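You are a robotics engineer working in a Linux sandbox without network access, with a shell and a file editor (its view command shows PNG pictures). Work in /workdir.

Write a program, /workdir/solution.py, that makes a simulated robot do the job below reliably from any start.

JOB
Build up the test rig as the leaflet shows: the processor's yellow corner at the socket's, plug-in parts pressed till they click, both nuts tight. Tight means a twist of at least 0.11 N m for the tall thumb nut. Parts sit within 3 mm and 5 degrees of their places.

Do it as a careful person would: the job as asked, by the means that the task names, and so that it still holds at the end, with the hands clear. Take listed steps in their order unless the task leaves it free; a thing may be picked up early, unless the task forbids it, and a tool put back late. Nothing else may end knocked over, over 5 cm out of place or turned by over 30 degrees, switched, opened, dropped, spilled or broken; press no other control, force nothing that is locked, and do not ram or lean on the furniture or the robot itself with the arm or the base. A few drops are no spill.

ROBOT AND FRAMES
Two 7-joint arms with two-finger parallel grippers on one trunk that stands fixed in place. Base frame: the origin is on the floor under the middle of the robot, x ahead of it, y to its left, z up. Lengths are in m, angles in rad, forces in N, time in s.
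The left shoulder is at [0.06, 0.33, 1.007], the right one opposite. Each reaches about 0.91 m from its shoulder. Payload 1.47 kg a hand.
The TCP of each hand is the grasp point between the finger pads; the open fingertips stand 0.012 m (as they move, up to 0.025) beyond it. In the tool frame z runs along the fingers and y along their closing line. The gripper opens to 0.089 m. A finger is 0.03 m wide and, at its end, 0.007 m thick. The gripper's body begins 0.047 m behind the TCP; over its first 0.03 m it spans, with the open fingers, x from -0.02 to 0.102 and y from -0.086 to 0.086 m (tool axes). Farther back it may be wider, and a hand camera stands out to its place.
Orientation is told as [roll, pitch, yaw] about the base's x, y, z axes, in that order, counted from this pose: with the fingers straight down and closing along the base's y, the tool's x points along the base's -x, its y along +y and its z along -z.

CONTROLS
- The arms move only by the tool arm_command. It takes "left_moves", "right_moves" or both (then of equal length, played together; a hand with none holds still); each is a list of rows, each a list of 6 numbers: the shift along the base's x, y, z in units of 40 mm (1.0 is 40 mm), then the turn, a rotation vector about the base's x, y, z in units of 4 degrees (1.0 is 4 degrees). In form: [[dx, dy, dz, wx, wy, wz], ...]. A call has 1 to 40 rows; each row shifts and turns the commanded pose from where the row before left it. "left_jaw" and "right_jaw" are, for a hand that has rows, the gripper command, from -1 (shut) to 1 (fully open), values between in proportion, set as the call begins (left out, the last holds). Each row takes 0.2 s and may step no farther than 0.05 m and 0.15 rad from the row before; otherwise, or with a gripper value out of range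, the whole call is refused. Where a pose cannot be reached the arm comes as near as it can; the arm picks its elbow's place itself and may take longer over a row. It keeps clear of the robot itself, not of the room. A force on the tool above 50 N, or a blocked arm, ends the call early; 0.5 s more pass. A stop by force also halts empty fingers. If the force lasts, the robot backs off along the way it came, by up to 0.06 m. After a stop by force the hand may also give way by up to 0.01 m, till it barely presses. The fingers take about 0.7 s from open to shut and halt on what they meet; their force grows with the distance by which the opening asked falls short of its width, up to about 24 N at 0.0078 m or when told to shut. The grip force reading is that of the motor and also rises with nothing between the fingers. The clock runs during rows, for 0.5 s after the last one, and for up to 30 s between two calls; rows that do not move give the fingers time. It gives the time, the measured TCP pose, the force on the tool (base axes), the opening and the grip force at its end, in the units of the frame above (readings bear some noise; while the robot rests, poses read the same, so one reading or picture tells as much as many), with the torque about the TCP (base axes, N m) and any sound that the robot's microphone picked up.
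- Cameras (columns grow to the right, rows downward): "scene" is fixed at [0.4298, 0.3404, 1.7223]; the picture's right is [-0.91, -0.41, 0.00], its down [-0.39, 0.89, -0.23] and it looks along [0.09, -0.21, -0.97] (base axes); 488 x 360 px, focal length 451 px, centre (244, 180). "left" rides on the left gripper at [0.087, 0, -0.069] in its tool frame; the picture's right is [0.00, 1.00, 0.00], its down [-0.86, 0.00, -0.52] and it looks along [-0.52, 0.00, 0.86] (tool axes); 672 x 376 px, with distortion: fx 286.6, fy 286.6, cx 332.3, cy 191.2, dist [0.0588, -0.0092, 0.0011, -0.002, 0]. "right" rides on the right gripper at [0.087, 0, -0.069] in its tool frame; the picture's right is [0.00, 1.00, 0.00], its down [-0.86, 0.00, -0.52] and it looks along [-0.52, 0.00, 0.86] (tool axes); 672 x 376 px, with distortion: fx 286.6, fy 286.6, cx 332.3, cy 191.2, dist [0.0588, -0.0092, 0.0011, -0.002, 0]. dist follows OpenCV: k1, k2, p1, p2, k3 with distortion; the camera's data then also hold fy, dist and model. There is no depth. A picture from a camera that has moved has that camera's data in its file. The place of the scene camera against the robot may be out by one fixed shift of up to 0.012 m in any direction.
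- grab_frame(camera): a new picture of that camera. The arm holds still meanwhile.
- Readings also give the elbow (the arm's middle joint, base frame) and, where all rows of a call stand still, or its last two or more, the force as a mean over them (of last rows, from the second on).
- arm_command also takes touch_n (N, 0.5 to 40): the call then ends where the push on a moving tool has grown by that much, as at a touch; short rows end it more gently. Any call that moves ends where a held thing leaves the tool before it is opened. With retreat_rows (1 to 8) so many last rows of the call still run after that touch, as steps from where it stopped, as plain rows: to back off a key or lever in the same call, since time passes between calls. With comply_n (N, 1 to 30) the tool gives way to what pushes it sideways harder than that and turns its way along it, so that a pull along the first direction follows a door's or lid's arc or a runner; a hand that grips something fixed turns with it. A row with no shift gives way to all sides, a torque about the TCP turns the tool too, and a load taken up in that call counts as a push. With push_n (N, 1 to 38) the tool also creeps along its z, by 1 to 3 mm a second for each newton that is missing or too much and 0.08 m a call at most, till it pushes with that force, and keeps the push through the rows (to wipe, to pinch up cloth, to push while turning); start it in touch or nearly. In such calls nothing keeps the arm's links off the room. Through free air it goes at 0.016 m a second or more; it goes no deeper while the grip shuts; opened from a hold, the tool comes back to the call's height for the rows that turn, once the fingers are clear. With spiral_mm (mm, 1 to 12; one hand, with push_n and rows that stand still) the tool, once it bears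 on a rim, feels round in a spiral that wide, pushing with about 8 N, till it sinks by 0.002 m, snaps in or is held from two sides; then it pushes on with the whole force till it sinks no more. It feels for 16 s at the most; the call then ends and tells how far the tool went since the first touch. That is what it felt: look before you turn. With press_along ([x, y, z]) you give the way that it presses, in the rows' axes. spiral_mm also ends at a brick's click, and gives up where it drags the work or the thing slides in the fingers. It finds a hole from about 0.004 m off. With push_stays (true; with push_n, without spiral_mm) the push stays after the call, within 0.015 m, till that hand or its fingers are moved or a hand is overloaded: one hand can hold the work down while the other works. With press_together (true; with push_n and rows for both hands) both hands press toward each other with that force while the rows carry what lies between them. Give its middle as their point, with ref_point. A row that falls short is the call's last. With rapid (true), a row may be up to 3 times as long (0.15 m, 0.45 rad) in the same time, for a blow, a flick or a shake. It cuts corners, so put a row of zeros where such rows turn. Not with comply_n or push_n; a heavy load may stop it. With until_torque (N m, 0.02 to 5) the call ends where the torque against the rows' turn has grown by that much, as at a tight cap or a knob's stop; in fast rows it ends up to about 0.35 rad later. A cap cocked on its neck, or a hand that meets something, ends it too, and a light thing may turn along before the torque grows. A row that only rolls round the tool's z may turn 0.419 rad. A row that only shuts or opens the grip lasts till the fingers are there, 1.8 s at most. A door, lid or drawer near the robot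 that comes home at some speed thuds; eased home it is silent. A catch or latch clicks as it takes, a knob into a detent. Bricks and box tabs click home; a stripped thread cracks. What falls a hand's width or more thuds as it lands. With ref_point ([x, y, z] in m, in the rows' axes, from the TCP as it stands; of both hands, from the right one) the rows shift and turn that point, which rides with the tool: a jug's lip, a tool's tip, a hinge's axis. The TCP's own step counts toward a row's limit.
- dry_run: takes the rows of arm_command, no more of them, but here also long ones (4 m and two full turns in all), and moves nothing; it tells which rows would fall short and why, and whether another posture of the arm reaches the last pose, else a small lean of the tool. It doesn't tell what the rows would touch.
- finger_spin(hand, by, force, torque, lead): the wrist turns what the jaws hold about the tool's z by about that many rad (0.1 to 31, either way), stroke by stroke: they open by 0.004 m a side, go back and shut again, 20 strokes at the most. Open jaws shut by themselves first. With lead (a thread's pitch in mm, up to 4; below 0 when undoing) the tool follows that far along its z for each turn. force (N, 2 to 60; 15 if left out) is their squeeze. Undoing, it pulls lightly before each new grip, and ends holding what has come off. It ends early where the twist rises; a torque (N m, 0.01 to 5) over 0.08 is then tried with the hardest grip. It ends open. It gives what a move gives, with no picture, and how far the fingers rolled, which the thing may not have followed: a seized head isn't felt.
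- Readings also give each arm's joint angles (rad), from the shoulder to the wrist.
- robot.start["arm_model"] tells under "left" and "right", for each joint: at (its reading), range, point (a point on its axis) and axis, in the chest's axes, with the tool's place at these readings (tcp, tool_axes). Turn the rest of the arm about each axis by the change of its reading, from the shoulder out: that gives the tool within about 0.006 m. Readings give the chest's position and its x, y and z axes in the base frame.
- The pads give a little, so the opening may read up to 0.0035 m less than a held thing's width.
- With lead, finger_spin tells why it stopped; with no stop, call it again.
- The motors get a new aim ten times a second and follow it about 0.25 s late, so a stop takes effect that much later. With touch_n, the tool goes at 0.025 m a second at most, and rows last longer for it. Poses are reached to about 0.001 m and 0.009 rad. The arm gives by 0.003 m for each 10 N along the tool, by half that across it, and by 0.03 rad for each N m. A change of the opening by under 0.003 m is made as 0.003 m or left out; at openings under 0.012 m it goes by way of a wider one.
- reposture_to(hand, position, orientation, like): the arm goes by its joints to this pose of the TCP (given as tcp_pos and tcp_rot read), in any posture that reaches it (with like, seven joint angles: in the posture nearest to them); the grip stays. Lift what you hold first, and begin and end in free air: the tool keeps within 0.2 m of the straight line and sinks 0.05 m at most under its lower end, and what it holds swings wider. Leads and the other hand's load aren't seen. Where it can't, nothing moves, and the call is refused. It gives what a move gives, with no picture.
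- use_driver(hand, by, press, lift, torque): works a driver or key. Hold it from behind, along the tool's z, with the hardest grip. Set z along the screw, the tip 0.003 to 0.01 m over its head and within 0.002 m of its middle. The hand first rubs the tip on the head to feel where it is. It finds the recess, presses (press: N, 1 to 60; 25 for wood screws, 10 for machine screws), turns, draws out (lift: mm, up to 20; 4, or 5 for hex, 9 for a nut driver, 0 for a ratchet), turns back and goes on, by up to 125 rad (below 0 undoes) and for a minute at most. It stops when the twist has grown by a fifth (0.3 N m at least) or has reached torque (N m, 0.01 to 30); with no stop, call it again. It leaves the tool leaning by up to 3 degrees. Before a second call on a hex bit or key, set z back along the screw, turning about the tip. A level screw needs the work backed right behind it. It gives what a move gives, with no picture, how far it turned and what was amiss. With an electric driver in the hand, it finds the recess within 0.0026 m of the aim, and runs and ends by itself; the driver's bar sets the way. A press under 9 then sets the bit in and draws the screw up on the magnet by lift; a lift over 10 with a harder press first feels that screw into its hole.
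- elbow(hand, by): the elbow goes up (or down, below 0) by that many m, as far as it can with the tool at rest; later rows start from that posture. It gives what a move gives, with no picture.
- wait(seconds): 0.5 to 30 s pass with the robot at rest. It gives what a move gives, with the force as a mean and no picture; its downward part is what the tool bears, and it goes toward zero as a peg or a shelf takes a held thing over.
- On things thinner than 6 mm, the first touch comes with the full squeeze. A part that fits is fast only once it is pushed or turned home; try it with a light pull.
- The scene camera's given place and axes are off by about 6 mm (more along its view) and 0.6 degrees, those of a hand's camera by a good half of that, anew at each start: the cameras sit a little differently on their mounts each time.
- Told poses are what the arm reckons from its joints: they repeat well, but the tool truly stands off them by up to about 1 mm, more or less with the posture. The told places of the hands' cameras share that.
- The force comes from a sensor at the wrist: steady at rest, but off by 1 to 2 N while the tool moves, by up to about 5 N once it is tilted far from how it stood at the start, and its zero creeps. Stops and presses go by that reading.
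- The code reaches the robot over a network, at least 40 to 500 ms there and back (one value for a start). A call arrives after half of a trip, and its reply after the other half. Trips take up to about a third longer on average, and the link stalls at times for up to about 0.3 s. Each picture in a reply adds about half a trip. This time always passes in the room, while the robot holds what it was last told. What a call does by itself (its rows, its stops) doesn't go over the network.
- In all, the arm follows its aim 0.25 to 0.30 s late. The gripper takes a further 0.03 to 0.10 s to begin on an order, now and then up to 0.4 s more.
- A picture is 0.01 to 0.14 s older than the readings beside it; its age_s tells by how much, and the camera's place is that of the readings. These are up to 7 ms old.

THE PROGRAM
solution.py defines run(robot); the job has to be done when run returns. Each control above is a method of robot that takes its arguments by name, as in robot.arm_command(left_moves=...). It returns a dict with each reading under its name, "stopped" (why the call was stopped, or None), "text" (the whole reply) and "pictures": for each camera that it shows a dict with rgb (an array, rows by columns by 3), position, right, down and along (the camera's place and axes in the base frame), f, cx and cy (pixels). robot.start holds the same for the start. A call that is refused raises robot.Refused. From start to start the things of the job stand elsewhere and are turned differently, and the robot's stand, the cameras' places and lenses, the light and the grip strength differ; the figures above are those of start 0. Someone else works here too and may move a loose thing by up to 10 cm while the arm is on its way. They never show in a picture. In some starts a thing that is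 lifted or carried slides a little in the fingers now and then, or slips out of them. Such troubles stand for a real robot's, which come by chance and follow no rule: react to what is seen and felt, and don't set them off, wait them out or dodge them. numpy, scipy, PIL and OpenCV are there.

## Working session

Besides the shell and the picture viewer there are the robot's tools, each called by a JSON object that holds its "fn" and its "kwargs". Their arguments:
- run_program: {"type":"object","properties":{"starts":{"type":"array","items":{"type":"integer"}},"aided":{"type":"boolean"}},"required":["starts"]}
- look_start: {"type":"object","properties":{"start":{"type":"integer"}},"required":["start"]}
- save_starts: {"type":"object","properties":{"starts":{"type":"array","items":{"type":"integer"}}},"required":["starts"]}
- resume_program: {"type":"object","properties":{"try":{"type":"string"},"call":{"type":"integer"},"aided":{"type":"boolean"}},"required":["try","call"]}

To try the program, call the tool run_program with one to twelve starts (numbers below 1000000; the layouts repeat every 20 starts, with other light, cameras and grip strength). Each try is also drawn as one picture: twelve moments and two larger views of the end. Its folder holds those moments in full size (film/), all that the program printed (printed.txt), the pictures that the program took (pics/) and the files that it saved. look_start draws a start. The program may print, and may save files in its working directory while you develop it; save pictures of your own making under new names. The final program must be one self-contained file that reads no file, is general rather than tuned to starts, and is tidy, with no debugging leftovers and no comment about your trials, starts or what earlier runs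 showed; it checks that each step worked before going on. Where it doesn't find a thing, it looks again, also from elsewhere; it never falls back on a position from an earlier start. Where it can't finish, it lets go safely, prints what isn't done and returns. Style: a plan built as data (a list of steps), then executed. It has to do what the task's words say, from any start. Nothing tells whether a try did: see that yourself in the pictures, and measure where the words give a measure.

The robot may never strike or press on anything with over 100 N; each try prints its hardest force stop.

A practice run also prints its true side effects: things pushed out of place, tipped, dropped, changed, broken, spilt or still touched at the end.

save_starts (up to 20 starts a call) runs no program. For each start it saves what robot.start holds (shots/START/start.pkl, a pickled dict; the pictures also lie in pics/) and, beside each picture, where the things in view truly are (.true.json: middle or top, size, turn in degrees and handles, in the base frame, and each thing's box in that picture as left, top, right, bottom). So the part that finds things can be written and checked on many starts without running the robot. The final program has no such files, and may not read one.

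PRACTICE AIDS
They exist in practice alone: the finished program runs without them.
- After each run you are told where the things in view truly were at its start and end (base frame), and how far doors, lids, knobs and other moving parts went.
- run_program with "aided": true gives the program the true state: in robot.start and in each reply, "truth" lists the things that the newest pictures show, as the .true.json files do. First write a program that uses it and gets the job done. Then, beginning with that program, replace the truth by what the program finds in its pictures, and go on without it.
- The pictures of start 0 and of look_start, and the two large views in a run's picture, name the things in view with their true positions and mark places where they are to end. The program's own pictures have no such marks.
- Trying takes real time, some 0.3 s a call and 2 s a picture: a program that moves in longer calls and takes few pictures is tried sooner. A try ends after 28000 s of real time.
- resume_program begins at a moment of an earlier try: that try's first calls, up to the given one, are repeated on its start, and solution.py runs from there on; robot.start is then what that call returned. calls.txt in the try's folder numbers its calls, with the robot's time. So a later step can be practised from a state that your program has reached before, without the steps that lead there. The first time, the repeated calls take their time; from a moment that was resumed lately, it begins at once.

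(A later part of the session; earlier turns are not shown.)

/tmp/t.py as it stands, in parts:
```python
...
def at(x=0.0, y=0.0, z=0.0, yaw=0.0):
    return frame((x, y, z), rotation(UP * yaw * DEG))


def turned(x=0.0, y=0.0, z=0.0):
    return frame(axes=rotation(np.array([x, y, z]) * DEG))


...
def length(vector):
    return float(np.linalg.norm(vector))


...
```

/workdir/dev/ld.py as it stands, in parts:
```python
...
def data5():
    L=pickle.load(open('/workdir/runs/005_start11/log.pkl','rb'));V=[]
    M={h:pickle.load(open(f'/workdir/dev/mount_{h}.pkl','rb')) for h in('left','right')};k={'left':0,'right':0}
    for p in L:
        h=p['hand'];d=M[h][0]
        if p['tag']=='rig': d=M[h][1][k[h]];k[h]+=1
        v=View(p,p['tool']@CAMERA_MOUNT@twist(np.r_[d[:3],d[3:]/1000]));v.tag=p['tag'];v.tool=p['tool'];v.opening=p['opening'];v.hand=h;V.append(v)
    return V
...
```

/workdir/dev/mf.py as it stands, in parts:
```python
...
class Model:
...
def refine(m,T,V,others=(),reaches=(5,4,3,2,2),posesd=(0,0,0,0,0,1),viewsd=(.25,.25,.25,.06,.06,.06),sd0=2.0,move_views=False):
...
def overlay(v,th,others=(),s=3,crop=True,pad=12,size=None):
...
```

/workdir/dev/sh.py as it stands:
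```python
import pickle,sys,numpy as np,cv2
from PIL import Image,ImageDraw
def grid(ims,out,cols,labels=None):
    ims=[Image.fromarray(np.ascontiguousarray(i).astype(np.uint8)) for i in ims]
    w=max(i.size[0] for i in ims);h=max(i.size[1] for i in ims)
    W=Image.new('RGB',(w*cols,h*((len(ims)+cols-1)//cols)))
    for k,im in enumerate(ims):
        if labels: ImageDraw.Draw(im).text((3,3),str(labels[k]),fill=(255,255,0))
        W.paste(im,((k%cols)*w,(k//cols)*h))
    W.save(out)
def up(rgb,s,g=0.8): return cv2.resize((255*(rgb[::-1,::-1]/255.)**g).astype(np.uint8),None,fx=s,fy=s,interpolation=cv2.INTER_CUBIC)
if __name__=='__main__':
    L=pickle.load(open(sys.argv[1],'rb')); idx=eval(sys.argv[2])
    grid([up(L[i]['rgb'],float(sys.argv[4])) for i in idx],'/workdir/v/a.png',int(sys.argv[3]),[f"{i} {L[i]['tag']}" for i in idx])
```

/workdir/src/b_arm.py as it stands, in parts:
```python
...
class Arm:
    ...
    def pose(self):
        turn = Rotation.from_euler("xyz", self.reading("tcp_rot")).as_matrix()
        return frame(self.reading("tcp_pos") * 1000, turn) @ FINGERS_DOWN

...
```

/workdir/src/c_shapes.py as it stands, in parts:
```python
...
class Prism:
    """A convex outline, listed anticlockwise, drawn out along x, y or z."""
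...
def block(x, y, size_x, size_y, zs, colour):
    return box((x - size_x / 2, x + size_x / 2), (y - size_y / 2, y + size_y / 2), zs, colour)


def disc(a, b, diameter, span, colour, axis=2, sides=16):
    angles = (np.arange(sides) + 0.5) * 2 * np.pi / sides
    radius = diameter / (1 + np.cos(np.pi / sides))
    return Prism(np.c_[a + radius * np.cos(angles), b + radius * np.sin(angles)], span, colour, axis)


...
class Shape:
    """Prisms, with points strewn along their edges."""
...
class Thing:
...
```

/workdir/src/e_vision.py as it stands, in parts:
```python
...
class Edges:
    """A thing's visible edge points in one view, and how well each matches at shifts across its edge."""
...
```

View /workdir/v/a.png

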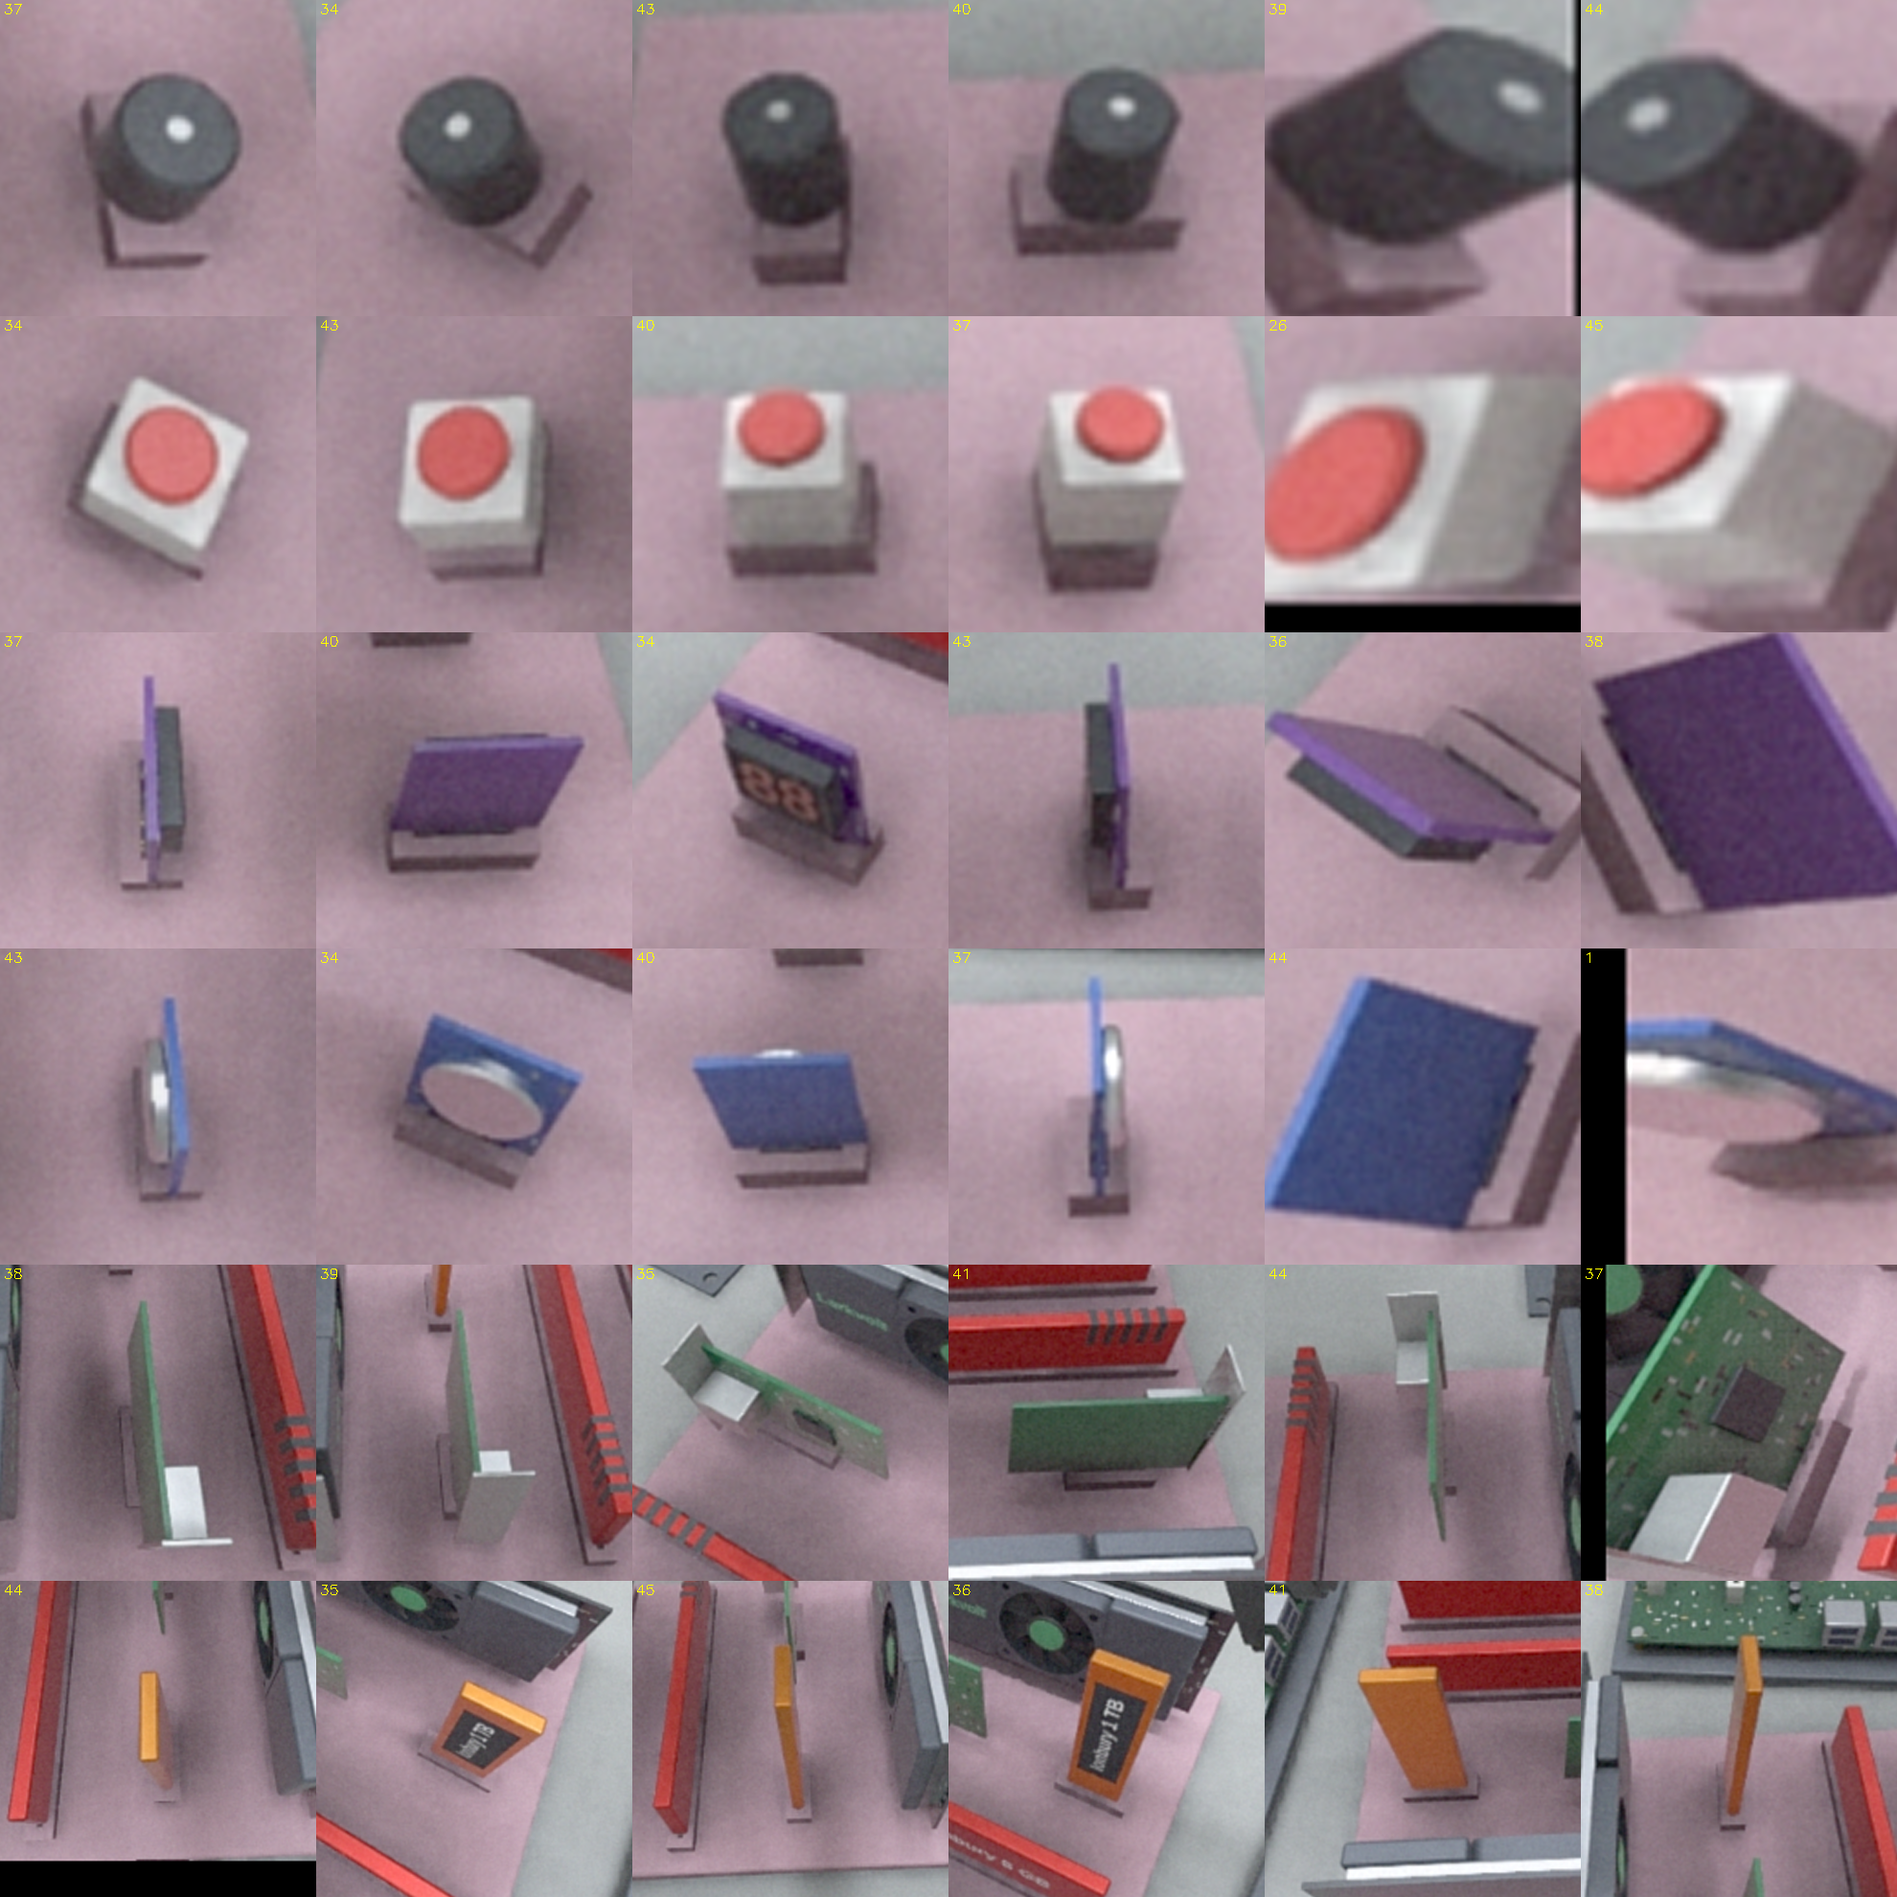

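View /workdir/v/b.png

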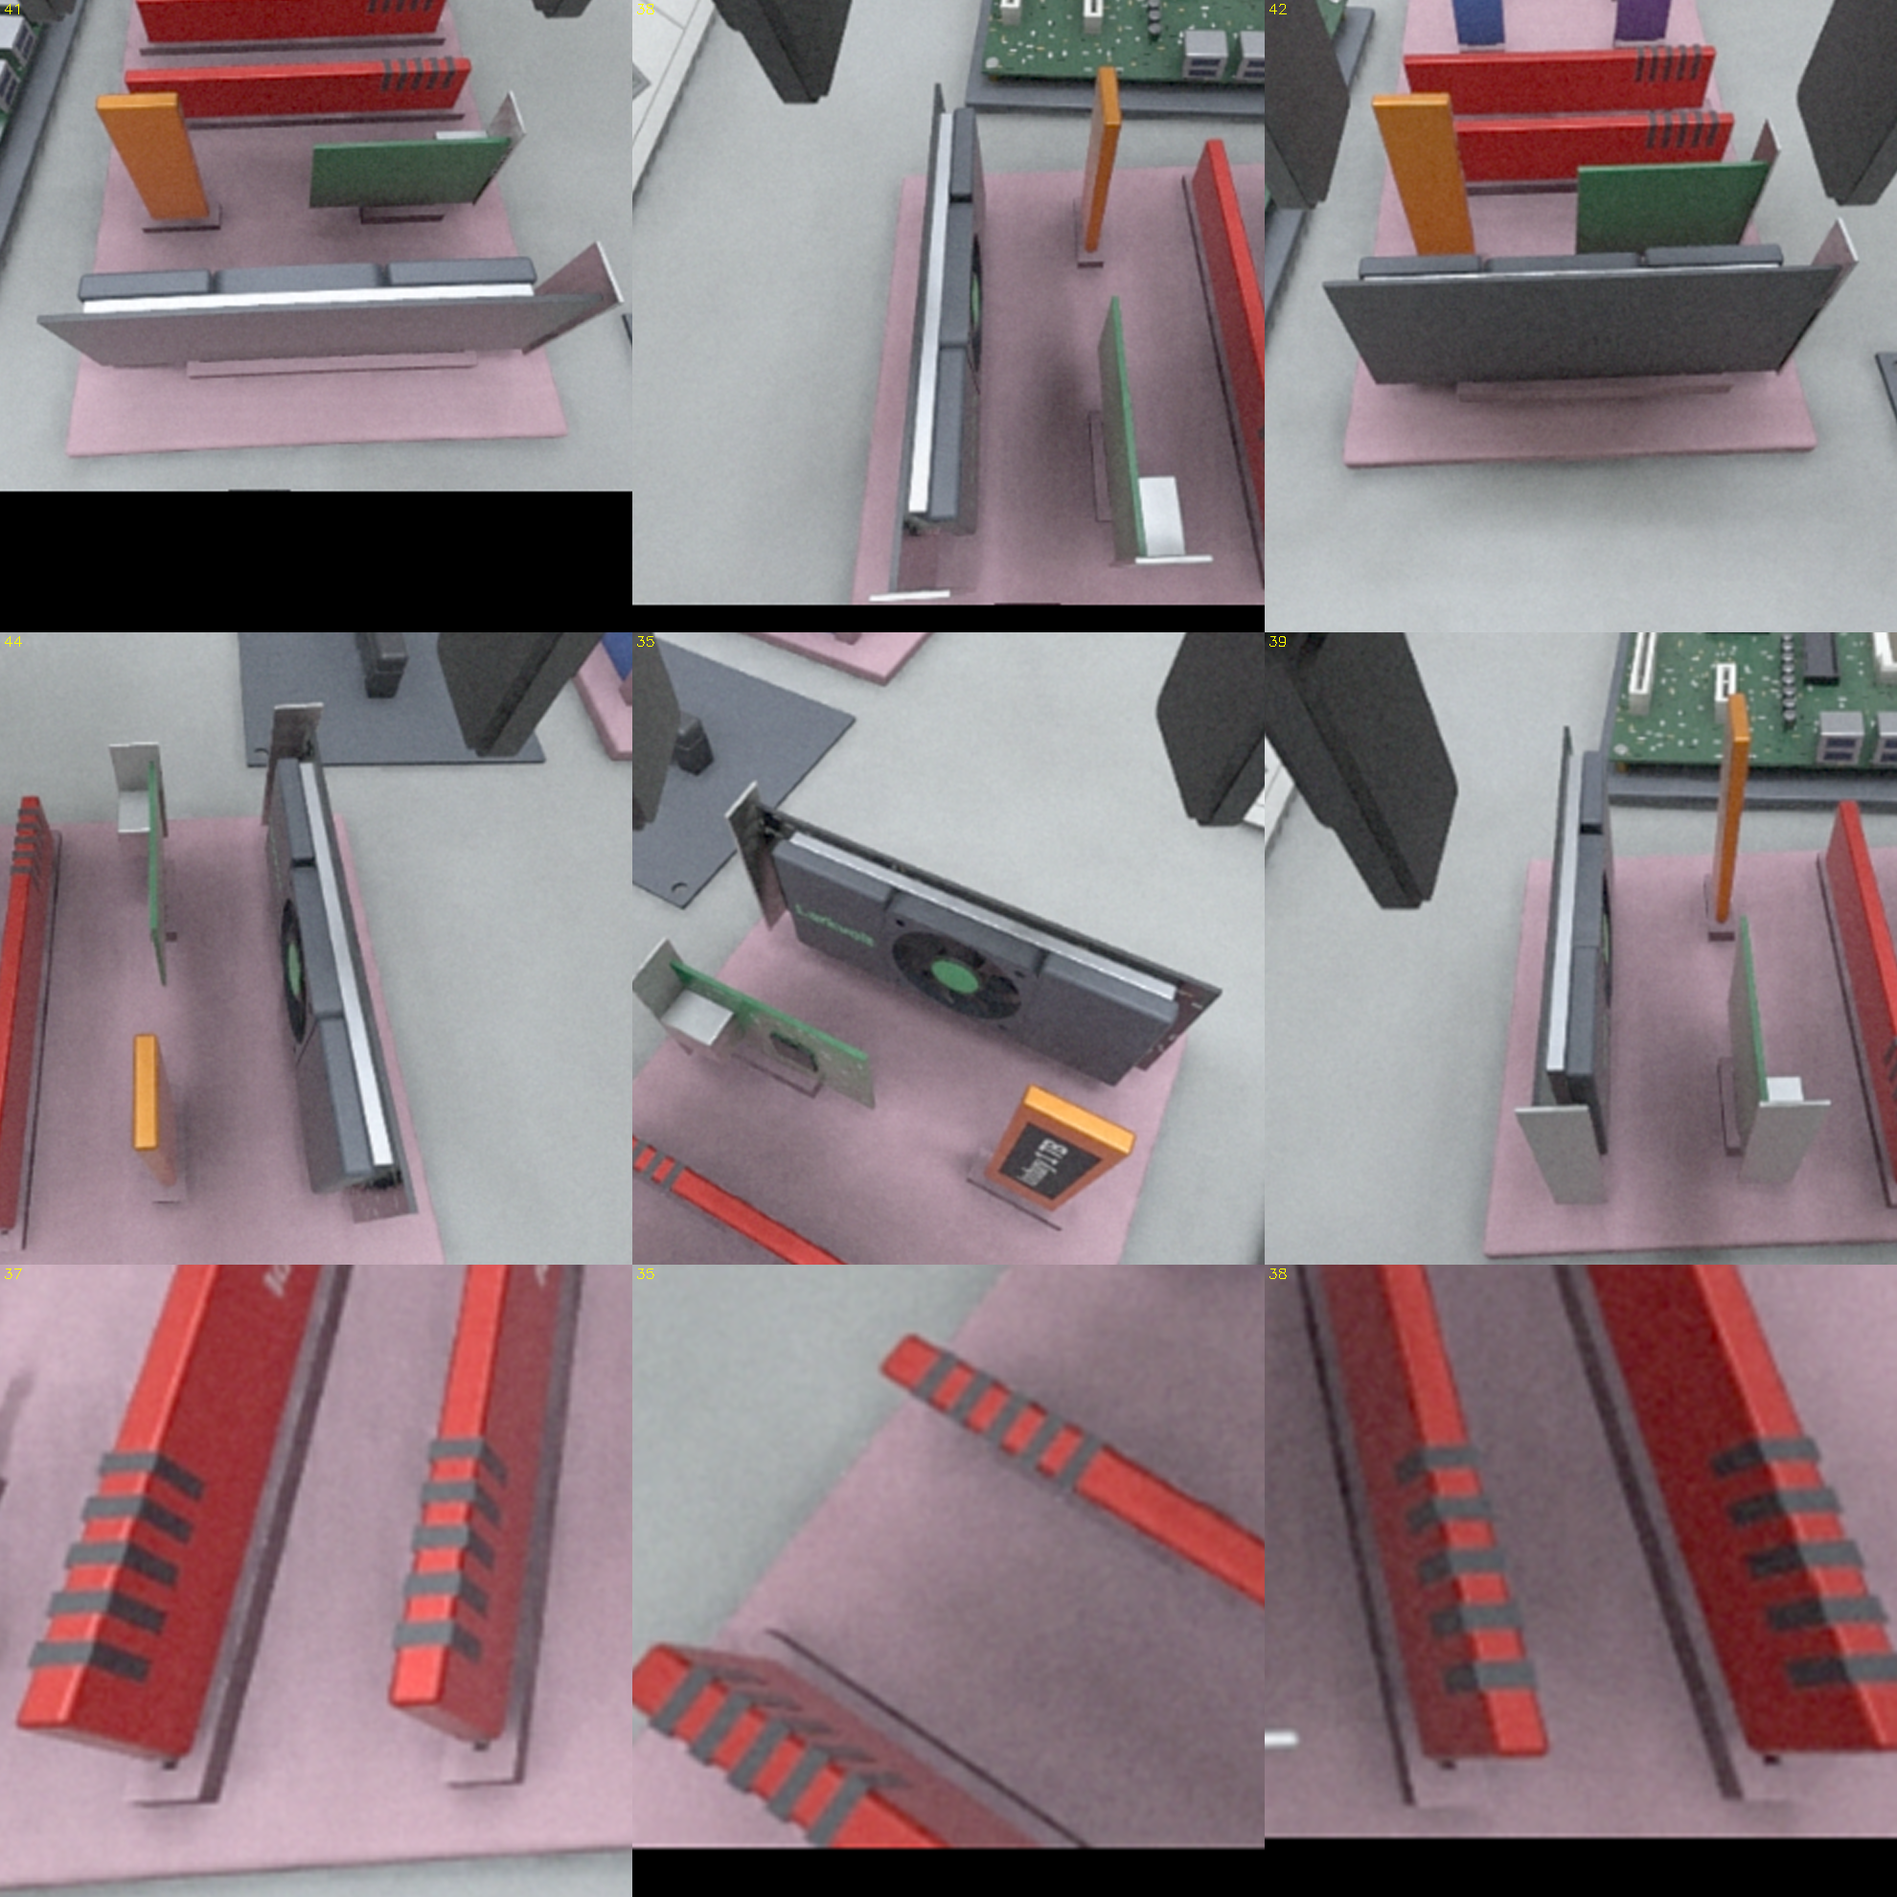

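```bash
cd /workdir/dev && cat > ../src/d_models.py <<'E'
# ---------------------------------------------------------------- models

FINGER_GREY = (45, 45, 45)


def finger_plate(half, end, ys):
    outline = [(end, 2.5 - half), (end, half - 2.5), (end - 2.5, half), (-40, half), (-40, -half), (end - 2.5, -half)]
    return Prism(outline, ys, FINGER_GREY, axis=1)


FINGER = Shape([finger_plate(15.8, 0.2, (2, 7)), finger_plate(15.1, -0.8, (0.2, 2)),
                Prism([(-8, -4.5), (-8, 4.5), (-11, 7.3), (-45, 7.3), (-45, -7.3), (-11, -4.5)], (7, 14), FINGER_GREY, axis=1)])
KNUCKLE = Shape([Prism([(3, -42), (3, -75), (48, -75), (19, -42), (11, -39)], (-15, 15), FINGER_GREY, axis=0)])


def finger_reach(opening):
    """How far the fingertips stand beyond the TCP."""
    return np.sqrt(50 ** 2 - (opening / 2 - 10.7) ** 2) - 24.9


def fingers(tool, opening):
    """Both fingers, then both knuckles."""
    return [Thing("finger", shape, tool @ turned(z=turn) @ at(0, opening / 2, finger_reach(opening)))
            for shape in (FINGER, KNUCKLE) for turn in (0, 180)]


E
sed -i 's/v.hand=h;V.append(v)/v.hand=h;v.fingers=fingers(p["tool"],p["opening"]);V.append(v)/' ld.py
cat > m_pad.py <<'E'
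from mf import *
A=data5();V=A[34:46]
TP=at(380,183,740,1.9)
S={}
S['memory']='''
h=P(34)
M=[box((-0.7,0.7),(-66.6,66.6),(0,8),(40,40,40)),block(0,0,P(5.6),P(133),(P(7),h),(225,45,40))]
M+=[block(0,P(58)-k*P(6),P(6),P(2.6),(P(24),h+.1),(95,95,100)) for k in range(5)]
'''
S['beeper']='''
h=P(21)
M=[block(0,0,2.5,10,(0,7),(30,30,30)),disc(0,0,P(14),(P(7),h),(60,65,68)),disc(0,0,P(2.6),(h,h+.1),(220,220,220),sides=8)]
'''
S['start']='''
h=P(20)
M=[block(0,0,4,7.5,(0,7),(30,30,30)),block(0,0,P(14),P(14),(P(7),h),(215,215,212)),disc(0,0,P(10),(h,P(22)),(235,85,85))]
'''
S['display']='''
M=[block(0,0,2.5,16,(0,8),(30,30,30)),block(0,P(0),P(1.6),P(26),(P(8),P(34)),(125,75,190)),box((P(-4.8),-0.8),(P(-10),P(10)),(P(14),P(28)),(55,60,62))]
'''
S['clock']='''
M=[block(0,0,2.5,13,(0,8),(30,30,30)),block(0,P(0),P(1.6),P(24),(P(8),P(35)),(75,115,205)),disc(P(0),P(21),P(20),(P(-4.6),P(-1.4)),(200,195,195),axis=0)]
'''
S['flash']='''
x=P(4.4)
M=[block(0,0,1,20,(0,7),(30,30,30)),block(0,0,x,P(22),(P(7),P(80)),(235,140,35)),block(-x/2-.05,0,.1,P(15),(P(18),P(72)),(50,50,55))]
'''
S['network']='''
e=P(29)
M=[block(0,0,1.6,21,(0,9),(70,140,85)),box((-P(0.8),0.8),(P(-33),e),(P(9),P(50)),(70,140,85)),box((P(-13),P(3)),(e,P(30)),(P(10),P(60)),(190,190,190)),
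box((P(-10),-0.8),(P(13),e),(P(20),P(35)),(195,195,200)),box((P(-2.3),-0.8),(P(-13),P(-1)),(P(22),P(34)),(55,55,58))]
'''
S['graphics']='''
e=P(68);a,b=P(-62),P(60);s=P(-5)
M=[block(0,0,1.6,85,(0,9),(70,70,75)),box((-0.8,P(0.8)),(P(-69),e),(P(9),P(64)),(80,80,85)),box((P(-11),P(3)),(e,P(69)),(P(10),P(70)),(190,190,190)),
box((s,-0.8),(P(-61),P(59)),(14,P(58)),(215,215,225))]
f,t,l=P(-11),P(58),P(14)
M+=[box((f,s),(a,b),(l,t),(105,110,125)),disc(P(-4),P(36),P(38),(f-.1,f),(30,30,32),axis=0),disc(P(-4),P(36),P(13),(f-.2,f),(80,160,100),axis=0)]
'''
poses={'memory':at(-20,0,8),'beeper':at(-120.5,43,8),'start':at(-120.5,-37,8),'display':at(-70.5,43,8),'clock':at(-70.5,-37,8),'flash':at(66.5,-46,8),'network':at(66.5,36,8),'graphics':at(118,0,8)}
Ms={n:Model(s,1.2) for n,s in S.items()}
Th={n:Thing(n,Ms[n].shape(),TP@poses[n]) for n in S};Th['m2']=Thing('m2',Th['memory'].shape,TP@at(22,0,8))
pad=Model('''
K=(200,150,172);D=(150,115,130);t=P(14)
M=[box((P(-146),P(144)),(P(-76),P(76)),(0,8),K)]
M+=[block(x,P(0),P(9),P(141),(8,t),D) for x in(P(-20),P(22))]
M+=[block(P(-120.5),P(43),P(10),P(18),(8,t),D),block(P(-120.5),P(-37),P(12),P(16),(8,t),D),block(P(-70.5),P(43),P(10),P(24),(8,t),D),block(P(-70.5),P(-37),P(10),P(21),(8,t),D)]
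M+=[block(P(66.5),P(-46),P(9),P(28),(8,t),D),block(P(66.5),P(36),P(9),P(29),(8,t),D),block(P(118),P(0),P(9),P(93),(8,t),D)]
''',1.5)
if __name__=='__main__':
    th=refine(pad,TP,V,list(Th.values()),move_views=True,reaches=(8,6,4,3,2),sd0=3)
    grid([overlay(V[k],th,list(Th.values()),size=950) for k in(0,3,5,6,7,9)],'../v/a.png',2)
E
time python3 m_pad.py
```

```text
K=(200,150,172);D=(150,115,130);t=P(14.6)
M=[box((P(-145.0),P(144.0)),(P(-79.1),P(79.8)),(0,8),K)]
M+=[block(x,P(0.3),P(9.8),P(142.8),(8,t),D) for x in(P(-20.5),P(21.6))]
M+=[block(P(-120.6),P(43.3),P(10.6),P(19.3),(8,t),D),block(P(-120.6),P(-36.7),P(12.1),P(17.3),(8,t),D),block(P(-70.7),P(43.3),P(10.8),P(25.3),(8,t),D),block(P(-70.7),P(-36.6),P(10.7),P(22.4),(8,t),D)]
M+=[block(P(67.9),P(-46.6),P(9.8),P(29.5),(8,t),D),block(P(65.3),P(38.4),P(4.2),P(32.2)?,(8,t),D),block(P(113.9),P(-2.8)?,P(10.9),P(105.0)?,(8,t),D)]
# pose [380. 183. 740.] 2.31 [0.   0.   0.41] meanw 0.63 rms 0.34
real	0m13.081s
user	0m14.127s
sys	0m0.416s
```

View /workdir/v/a.png

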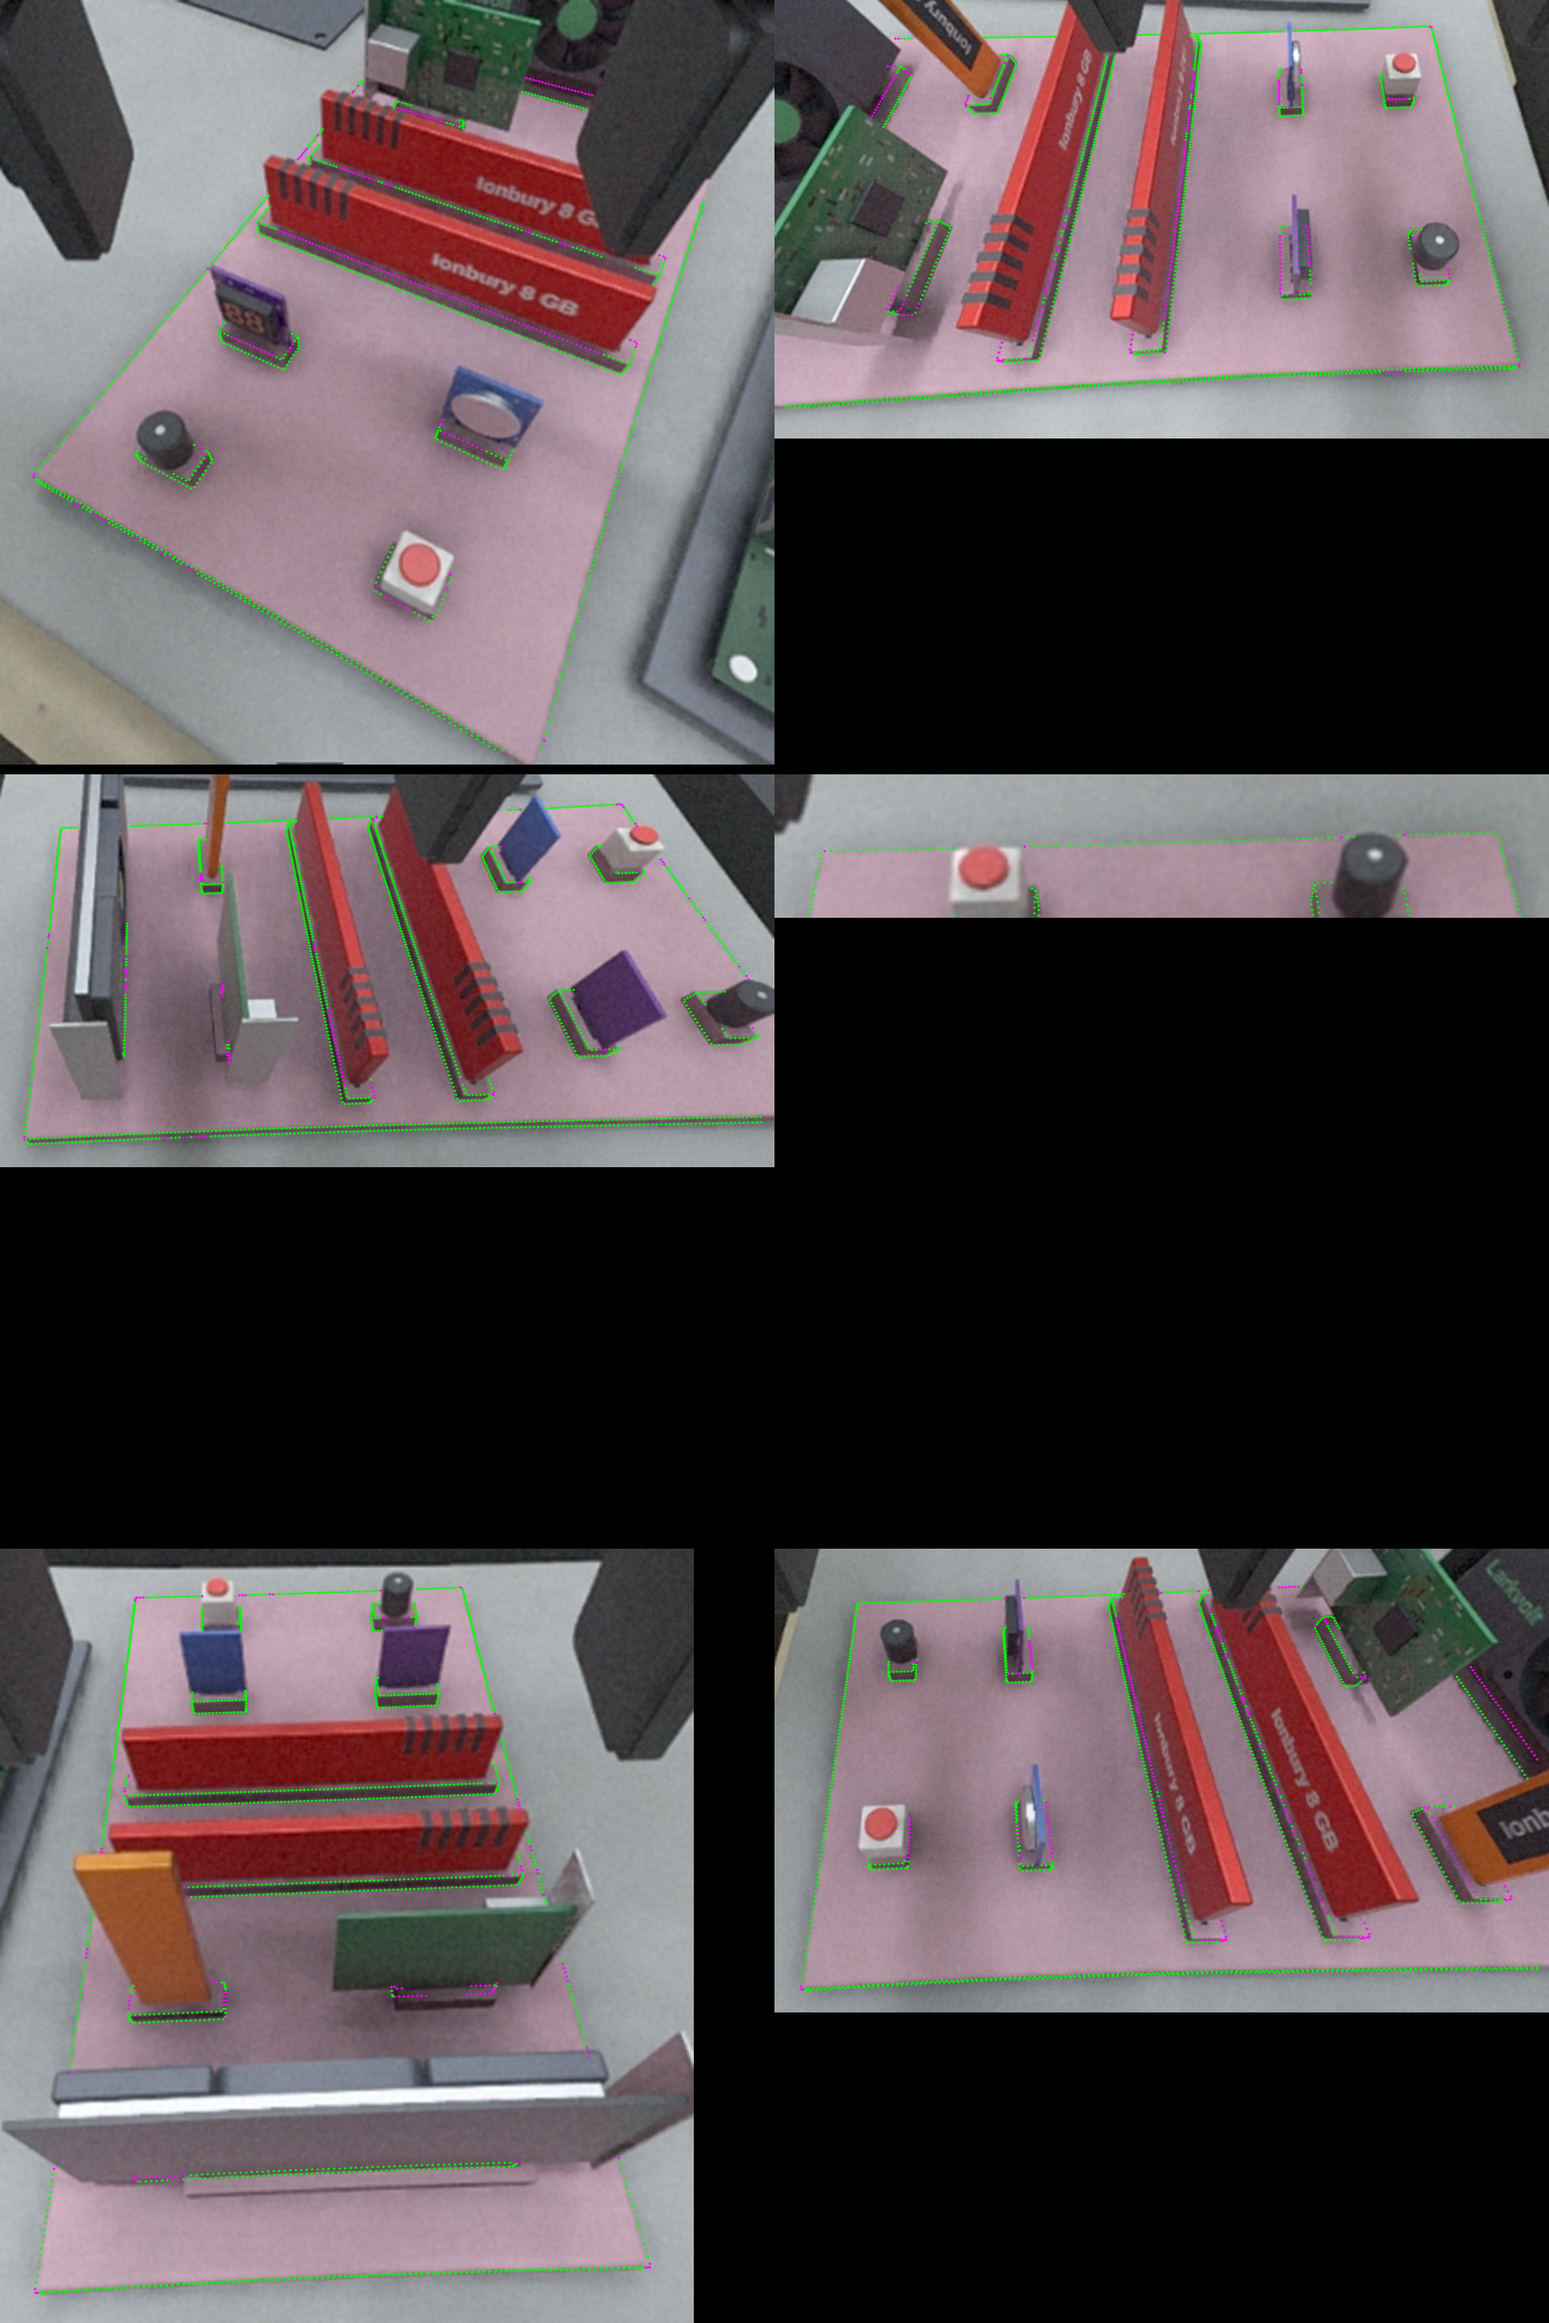

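```bash
cd /workdir/dev && python3 - <<'E'
s=open('m_pad.py').read()
s=s.replace("TP=at(380,183,740,1.9)","TP=at(379.5,183.3,740,2.31)")
s=s.replace("block(P(66.5),P(36),P(9),P(29),(8,t),D),block(P(118),P(0),P(9),P(93),(8,t),D)","block(P(68.4),P(38),P(9.8),P(31),(8,t),D),block(P(120.5),P(6),P(9.8),P(94.5),(8,t),D)")
s=s.replace("'flash':at(66.5,-46,8),'network':at(66.5,36,8),'graphics':at(118,0,8)","'flash':at(68.4,-47,8),'network':at(68.4,38,8)@turned(y=-2),'graphics':at(120.5,6,8)@turned(y=-2)")
s=s.replace("e=P(68);a,b=P(-62),P(60)","e=P(62);a,b=P(-66),P(52)").replace("(P(-69),e)","(P(-75),e)").replace("(e,P(69))","(e,P(63))").replace("(P(-61),P(59))","(P(-65),P(51))").replace("disc(P(-4),","disc(P(-7),")
s=s.replace("e=P(29)","e=P(25.5)").replace("(P(-33),e)","(P(-36),e)").replace("(e,P(30))","(e,P(26.5))").replace("(P(13),e)","(P(10),e)")
s=s.replace("at(-120.5,43,8)","at(-120,43,8)").replace("at(-120.5,-37,8)","at(-120,-37,8)").replace("at(-70.5,43,8)","at(-70.1,43,8)").replace("at(-70.5,-37,8)","at(-70.1,-37,8)")
s=s[:s.index("    grid(")]+'''
    I=[]
    for n in S:
        print('#',n)
        oth=[th]+[t for k,t in Th.items() if k!=n]
        t=refine(Ms[n],Th[n].pose,V,oth,reaches=(7,5,4,3,2,2),sd0=3,posesd=(.2,.001,0,.3 if n in('graphics','network') else .01,2,.3),viewsd=(.05,.05,.05,.01,.01,.01));Th[n]=t
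        cnt=[len(Edges(v,t,oth,1).chosen)/length(v.pose[:3,3]-t.middle) for v in V]
        I+=[overlay(V[k],t,oth,size=250,pad=6) for k in np.argsort(cnt)[::-1][:6]]
    grid(I,'../v/a.png',6)
'''
open('m_pad.py','w').write(s)
E
time python3 m_pad.py
```

```text
K=(200,150,172);D=(150,115,130);t=P(14.2)
M=[box((P(-144.7),P(144.5)),(P(-79.5),P(79.4)),(0,8),K)]
M+=[block(x,P(-0.1),P(10.1),P(142.7),(8,t),D) for x in(P(-20.2),P(21.9))]
M+=[block(P(-120.4),P(43.0),P(10.6),P(19.1),(8,t),D),block(P(-120.4),P(-36.9),P(12.2),P(17.3),(8,t),D),block(P(-70.5),P(43.0),P(10.8),P(25.1),(8,t),D),block(P(-70.5),P(-37.0),P(10.6),P(22.3),(8,t),D)]
M+=[block(P(68.1),P(-47.0),P(10.3),P(29.3),(8,t),D),block(P(68.0),P(38.0),P(9.7),P(30.8),(8,t),D),block(P(119.8),P(6.1)?,P(10.4),P(94.6)?,(8,t),D)]
# pose [379.5 183.3 740. ] 2.31 [ 0. -0. -0.] meanw 0.66 rms 0.32
# memory
h=P(34.0)
M=[box((-0.7,0.7),(-66.6,66.6),(0,8),(40,40,40)),block(0,0,P(5.7),P(132.0),(P(7.2),h),(225,45,40))]
M+=[block(0,P(58.3)-k*P(6.0),P(6.9),P(3.1),(P(22.4),h+.1),(95,95,100)) for k in range(5)]
# pose [359.62 182.5  748.  ] 2.32 [ 0.01 -0.44  0.01] meanw 0.64 rms 0.33
# beeper
h=P(21.3)
M=[block(0,0,2.5,10,(0,7),(30,30,30)),disc(0,0,P(13.0),(P(8.2),h),(60,65,68)),disc(0,0,P(2.1),(h,h+.1),(220,220,220),sides=8)]
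# pose [257.96 221.43 748.  ] 2.29 [ 0.   -0.33 -0.02] meanw 0.76 rms 0.34
# start
h=P(19.4)
M=[block(0,0,4,7.5,(0,7),(30,30,30)),block(0,0,P(13.8),P(13.9),(P(9.8),h),(215,215,212)),disc(0,0,P(9.5),(h,P(22.3)),(235,85,85))]
# pose [261.23 141.5  748.  ] 2.32 [-0.   -0.2   0.01] meanw 0.7 rms 0.34
# display
M=[block(0,0,2.5,16,(0,8),(30,30,30)),block(0,P(-0.2),P(1.8),P(25.5),(P(7.5),P(34.6)),(125,75,190)),box((P(-4.9),-0.8),(P(-9.9),P(9.4)),(P(14.3)?,P(29.4)),(55,60,62))]
# pose [307.64 223.44 748.  ] 2.23 [-0.   -1.46 -0.08] meanw 0.64 rms 0.34
# clock
M=[block(0,0,2.5,13,(0,8),(30,30,30)),block(0,P(0.1),P(1.7),P(23.7),(P(7.2),P(35.4)),(75,115,205)),disc(P(-0.0),P(22.1),P(18.9)?,(P(-5.0),P(-1.9)),(200,195,195),axis=0)]
# pose [310.73 143.5  748.  ] 2.36 [ 0.   -0.92  0.05] meanw 0.67 rms 0.33
# flash
x=P(4.6)
M=[block(0,0,1,20,(0,7),(30,30,30)),block(0,0,x,P(21.3),(P(7.0),P(80.0)),(235,140,35)),block(-x/2-.05,0,.1,P(15.7),(P(20.5),P(72.1)),(50,50,55))]
# pose [449.51 139.09 748.  ] 2.56 [ 0.   -1.66  0.25] meanw 0.69 rms 0.33
# network
e=P(25.9)
M=[block(0,0,1.6,21,(0,9),(70,140,85)),box((-P(0.8),0.8),(P(-36.0),e),(P(8.2),P(52.2)),(70,140,85)),box((P(-12.9),P(3.3)),(e,P(26.5)),(P(8.6)?,P(59.9)),(190,190,190)),
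box((P(-12.8),-0.8),(P(7.9),e),(P(22.5),P(37.6)),(195,195,200)),box((P(-1.8),-0.8),(P(-18.4),P(-4.1)),(P(21.9),P(35.2)),(55,55,58))]
# pose [446.14 224.02 747.99] 2.33 [-0.11  0.05  0.02] meanw 0.54 rms 0.38
# graphics
e=P(61.9);a,b=P(-67.5),P(49.8);s=P(-4.8)
M=[block(0,0,1.6,85,(0,9),(70,70,75)),box((-0.8,P(0.8)),(P(-74.6),e),(P(7.7),P(64.2)),(80,80,85)),box((P(-11.9),P(3.1)),(e,P(61.9)),(P(8.4)?,P(69.3)),(190,190,190)),
box((s,-0.8),(P(-65.4),P(47.8)),(14,P(59.7)),(215,215,225))]
f,t,l=P(-11.8),P(59.9),P(11.1)
M+=[box((f,s),(a,b),(l,t),(105,110,125)),disc(P(-10.8),P(35.4),P(42.6),(f-.1,f),(30,30,32),axis=0),disc(P(-11.0),P(36.1),P(15.5),(f-.2,f),(80,160,100),axis=0)]
# pose [499.18 194.13 747.98] 2.3 [ 0.13  0.22 -0.01] meanw 0.65 rms 0.36
real	0m29.213s
user	0m36.495s
sys	0m0.276s
```

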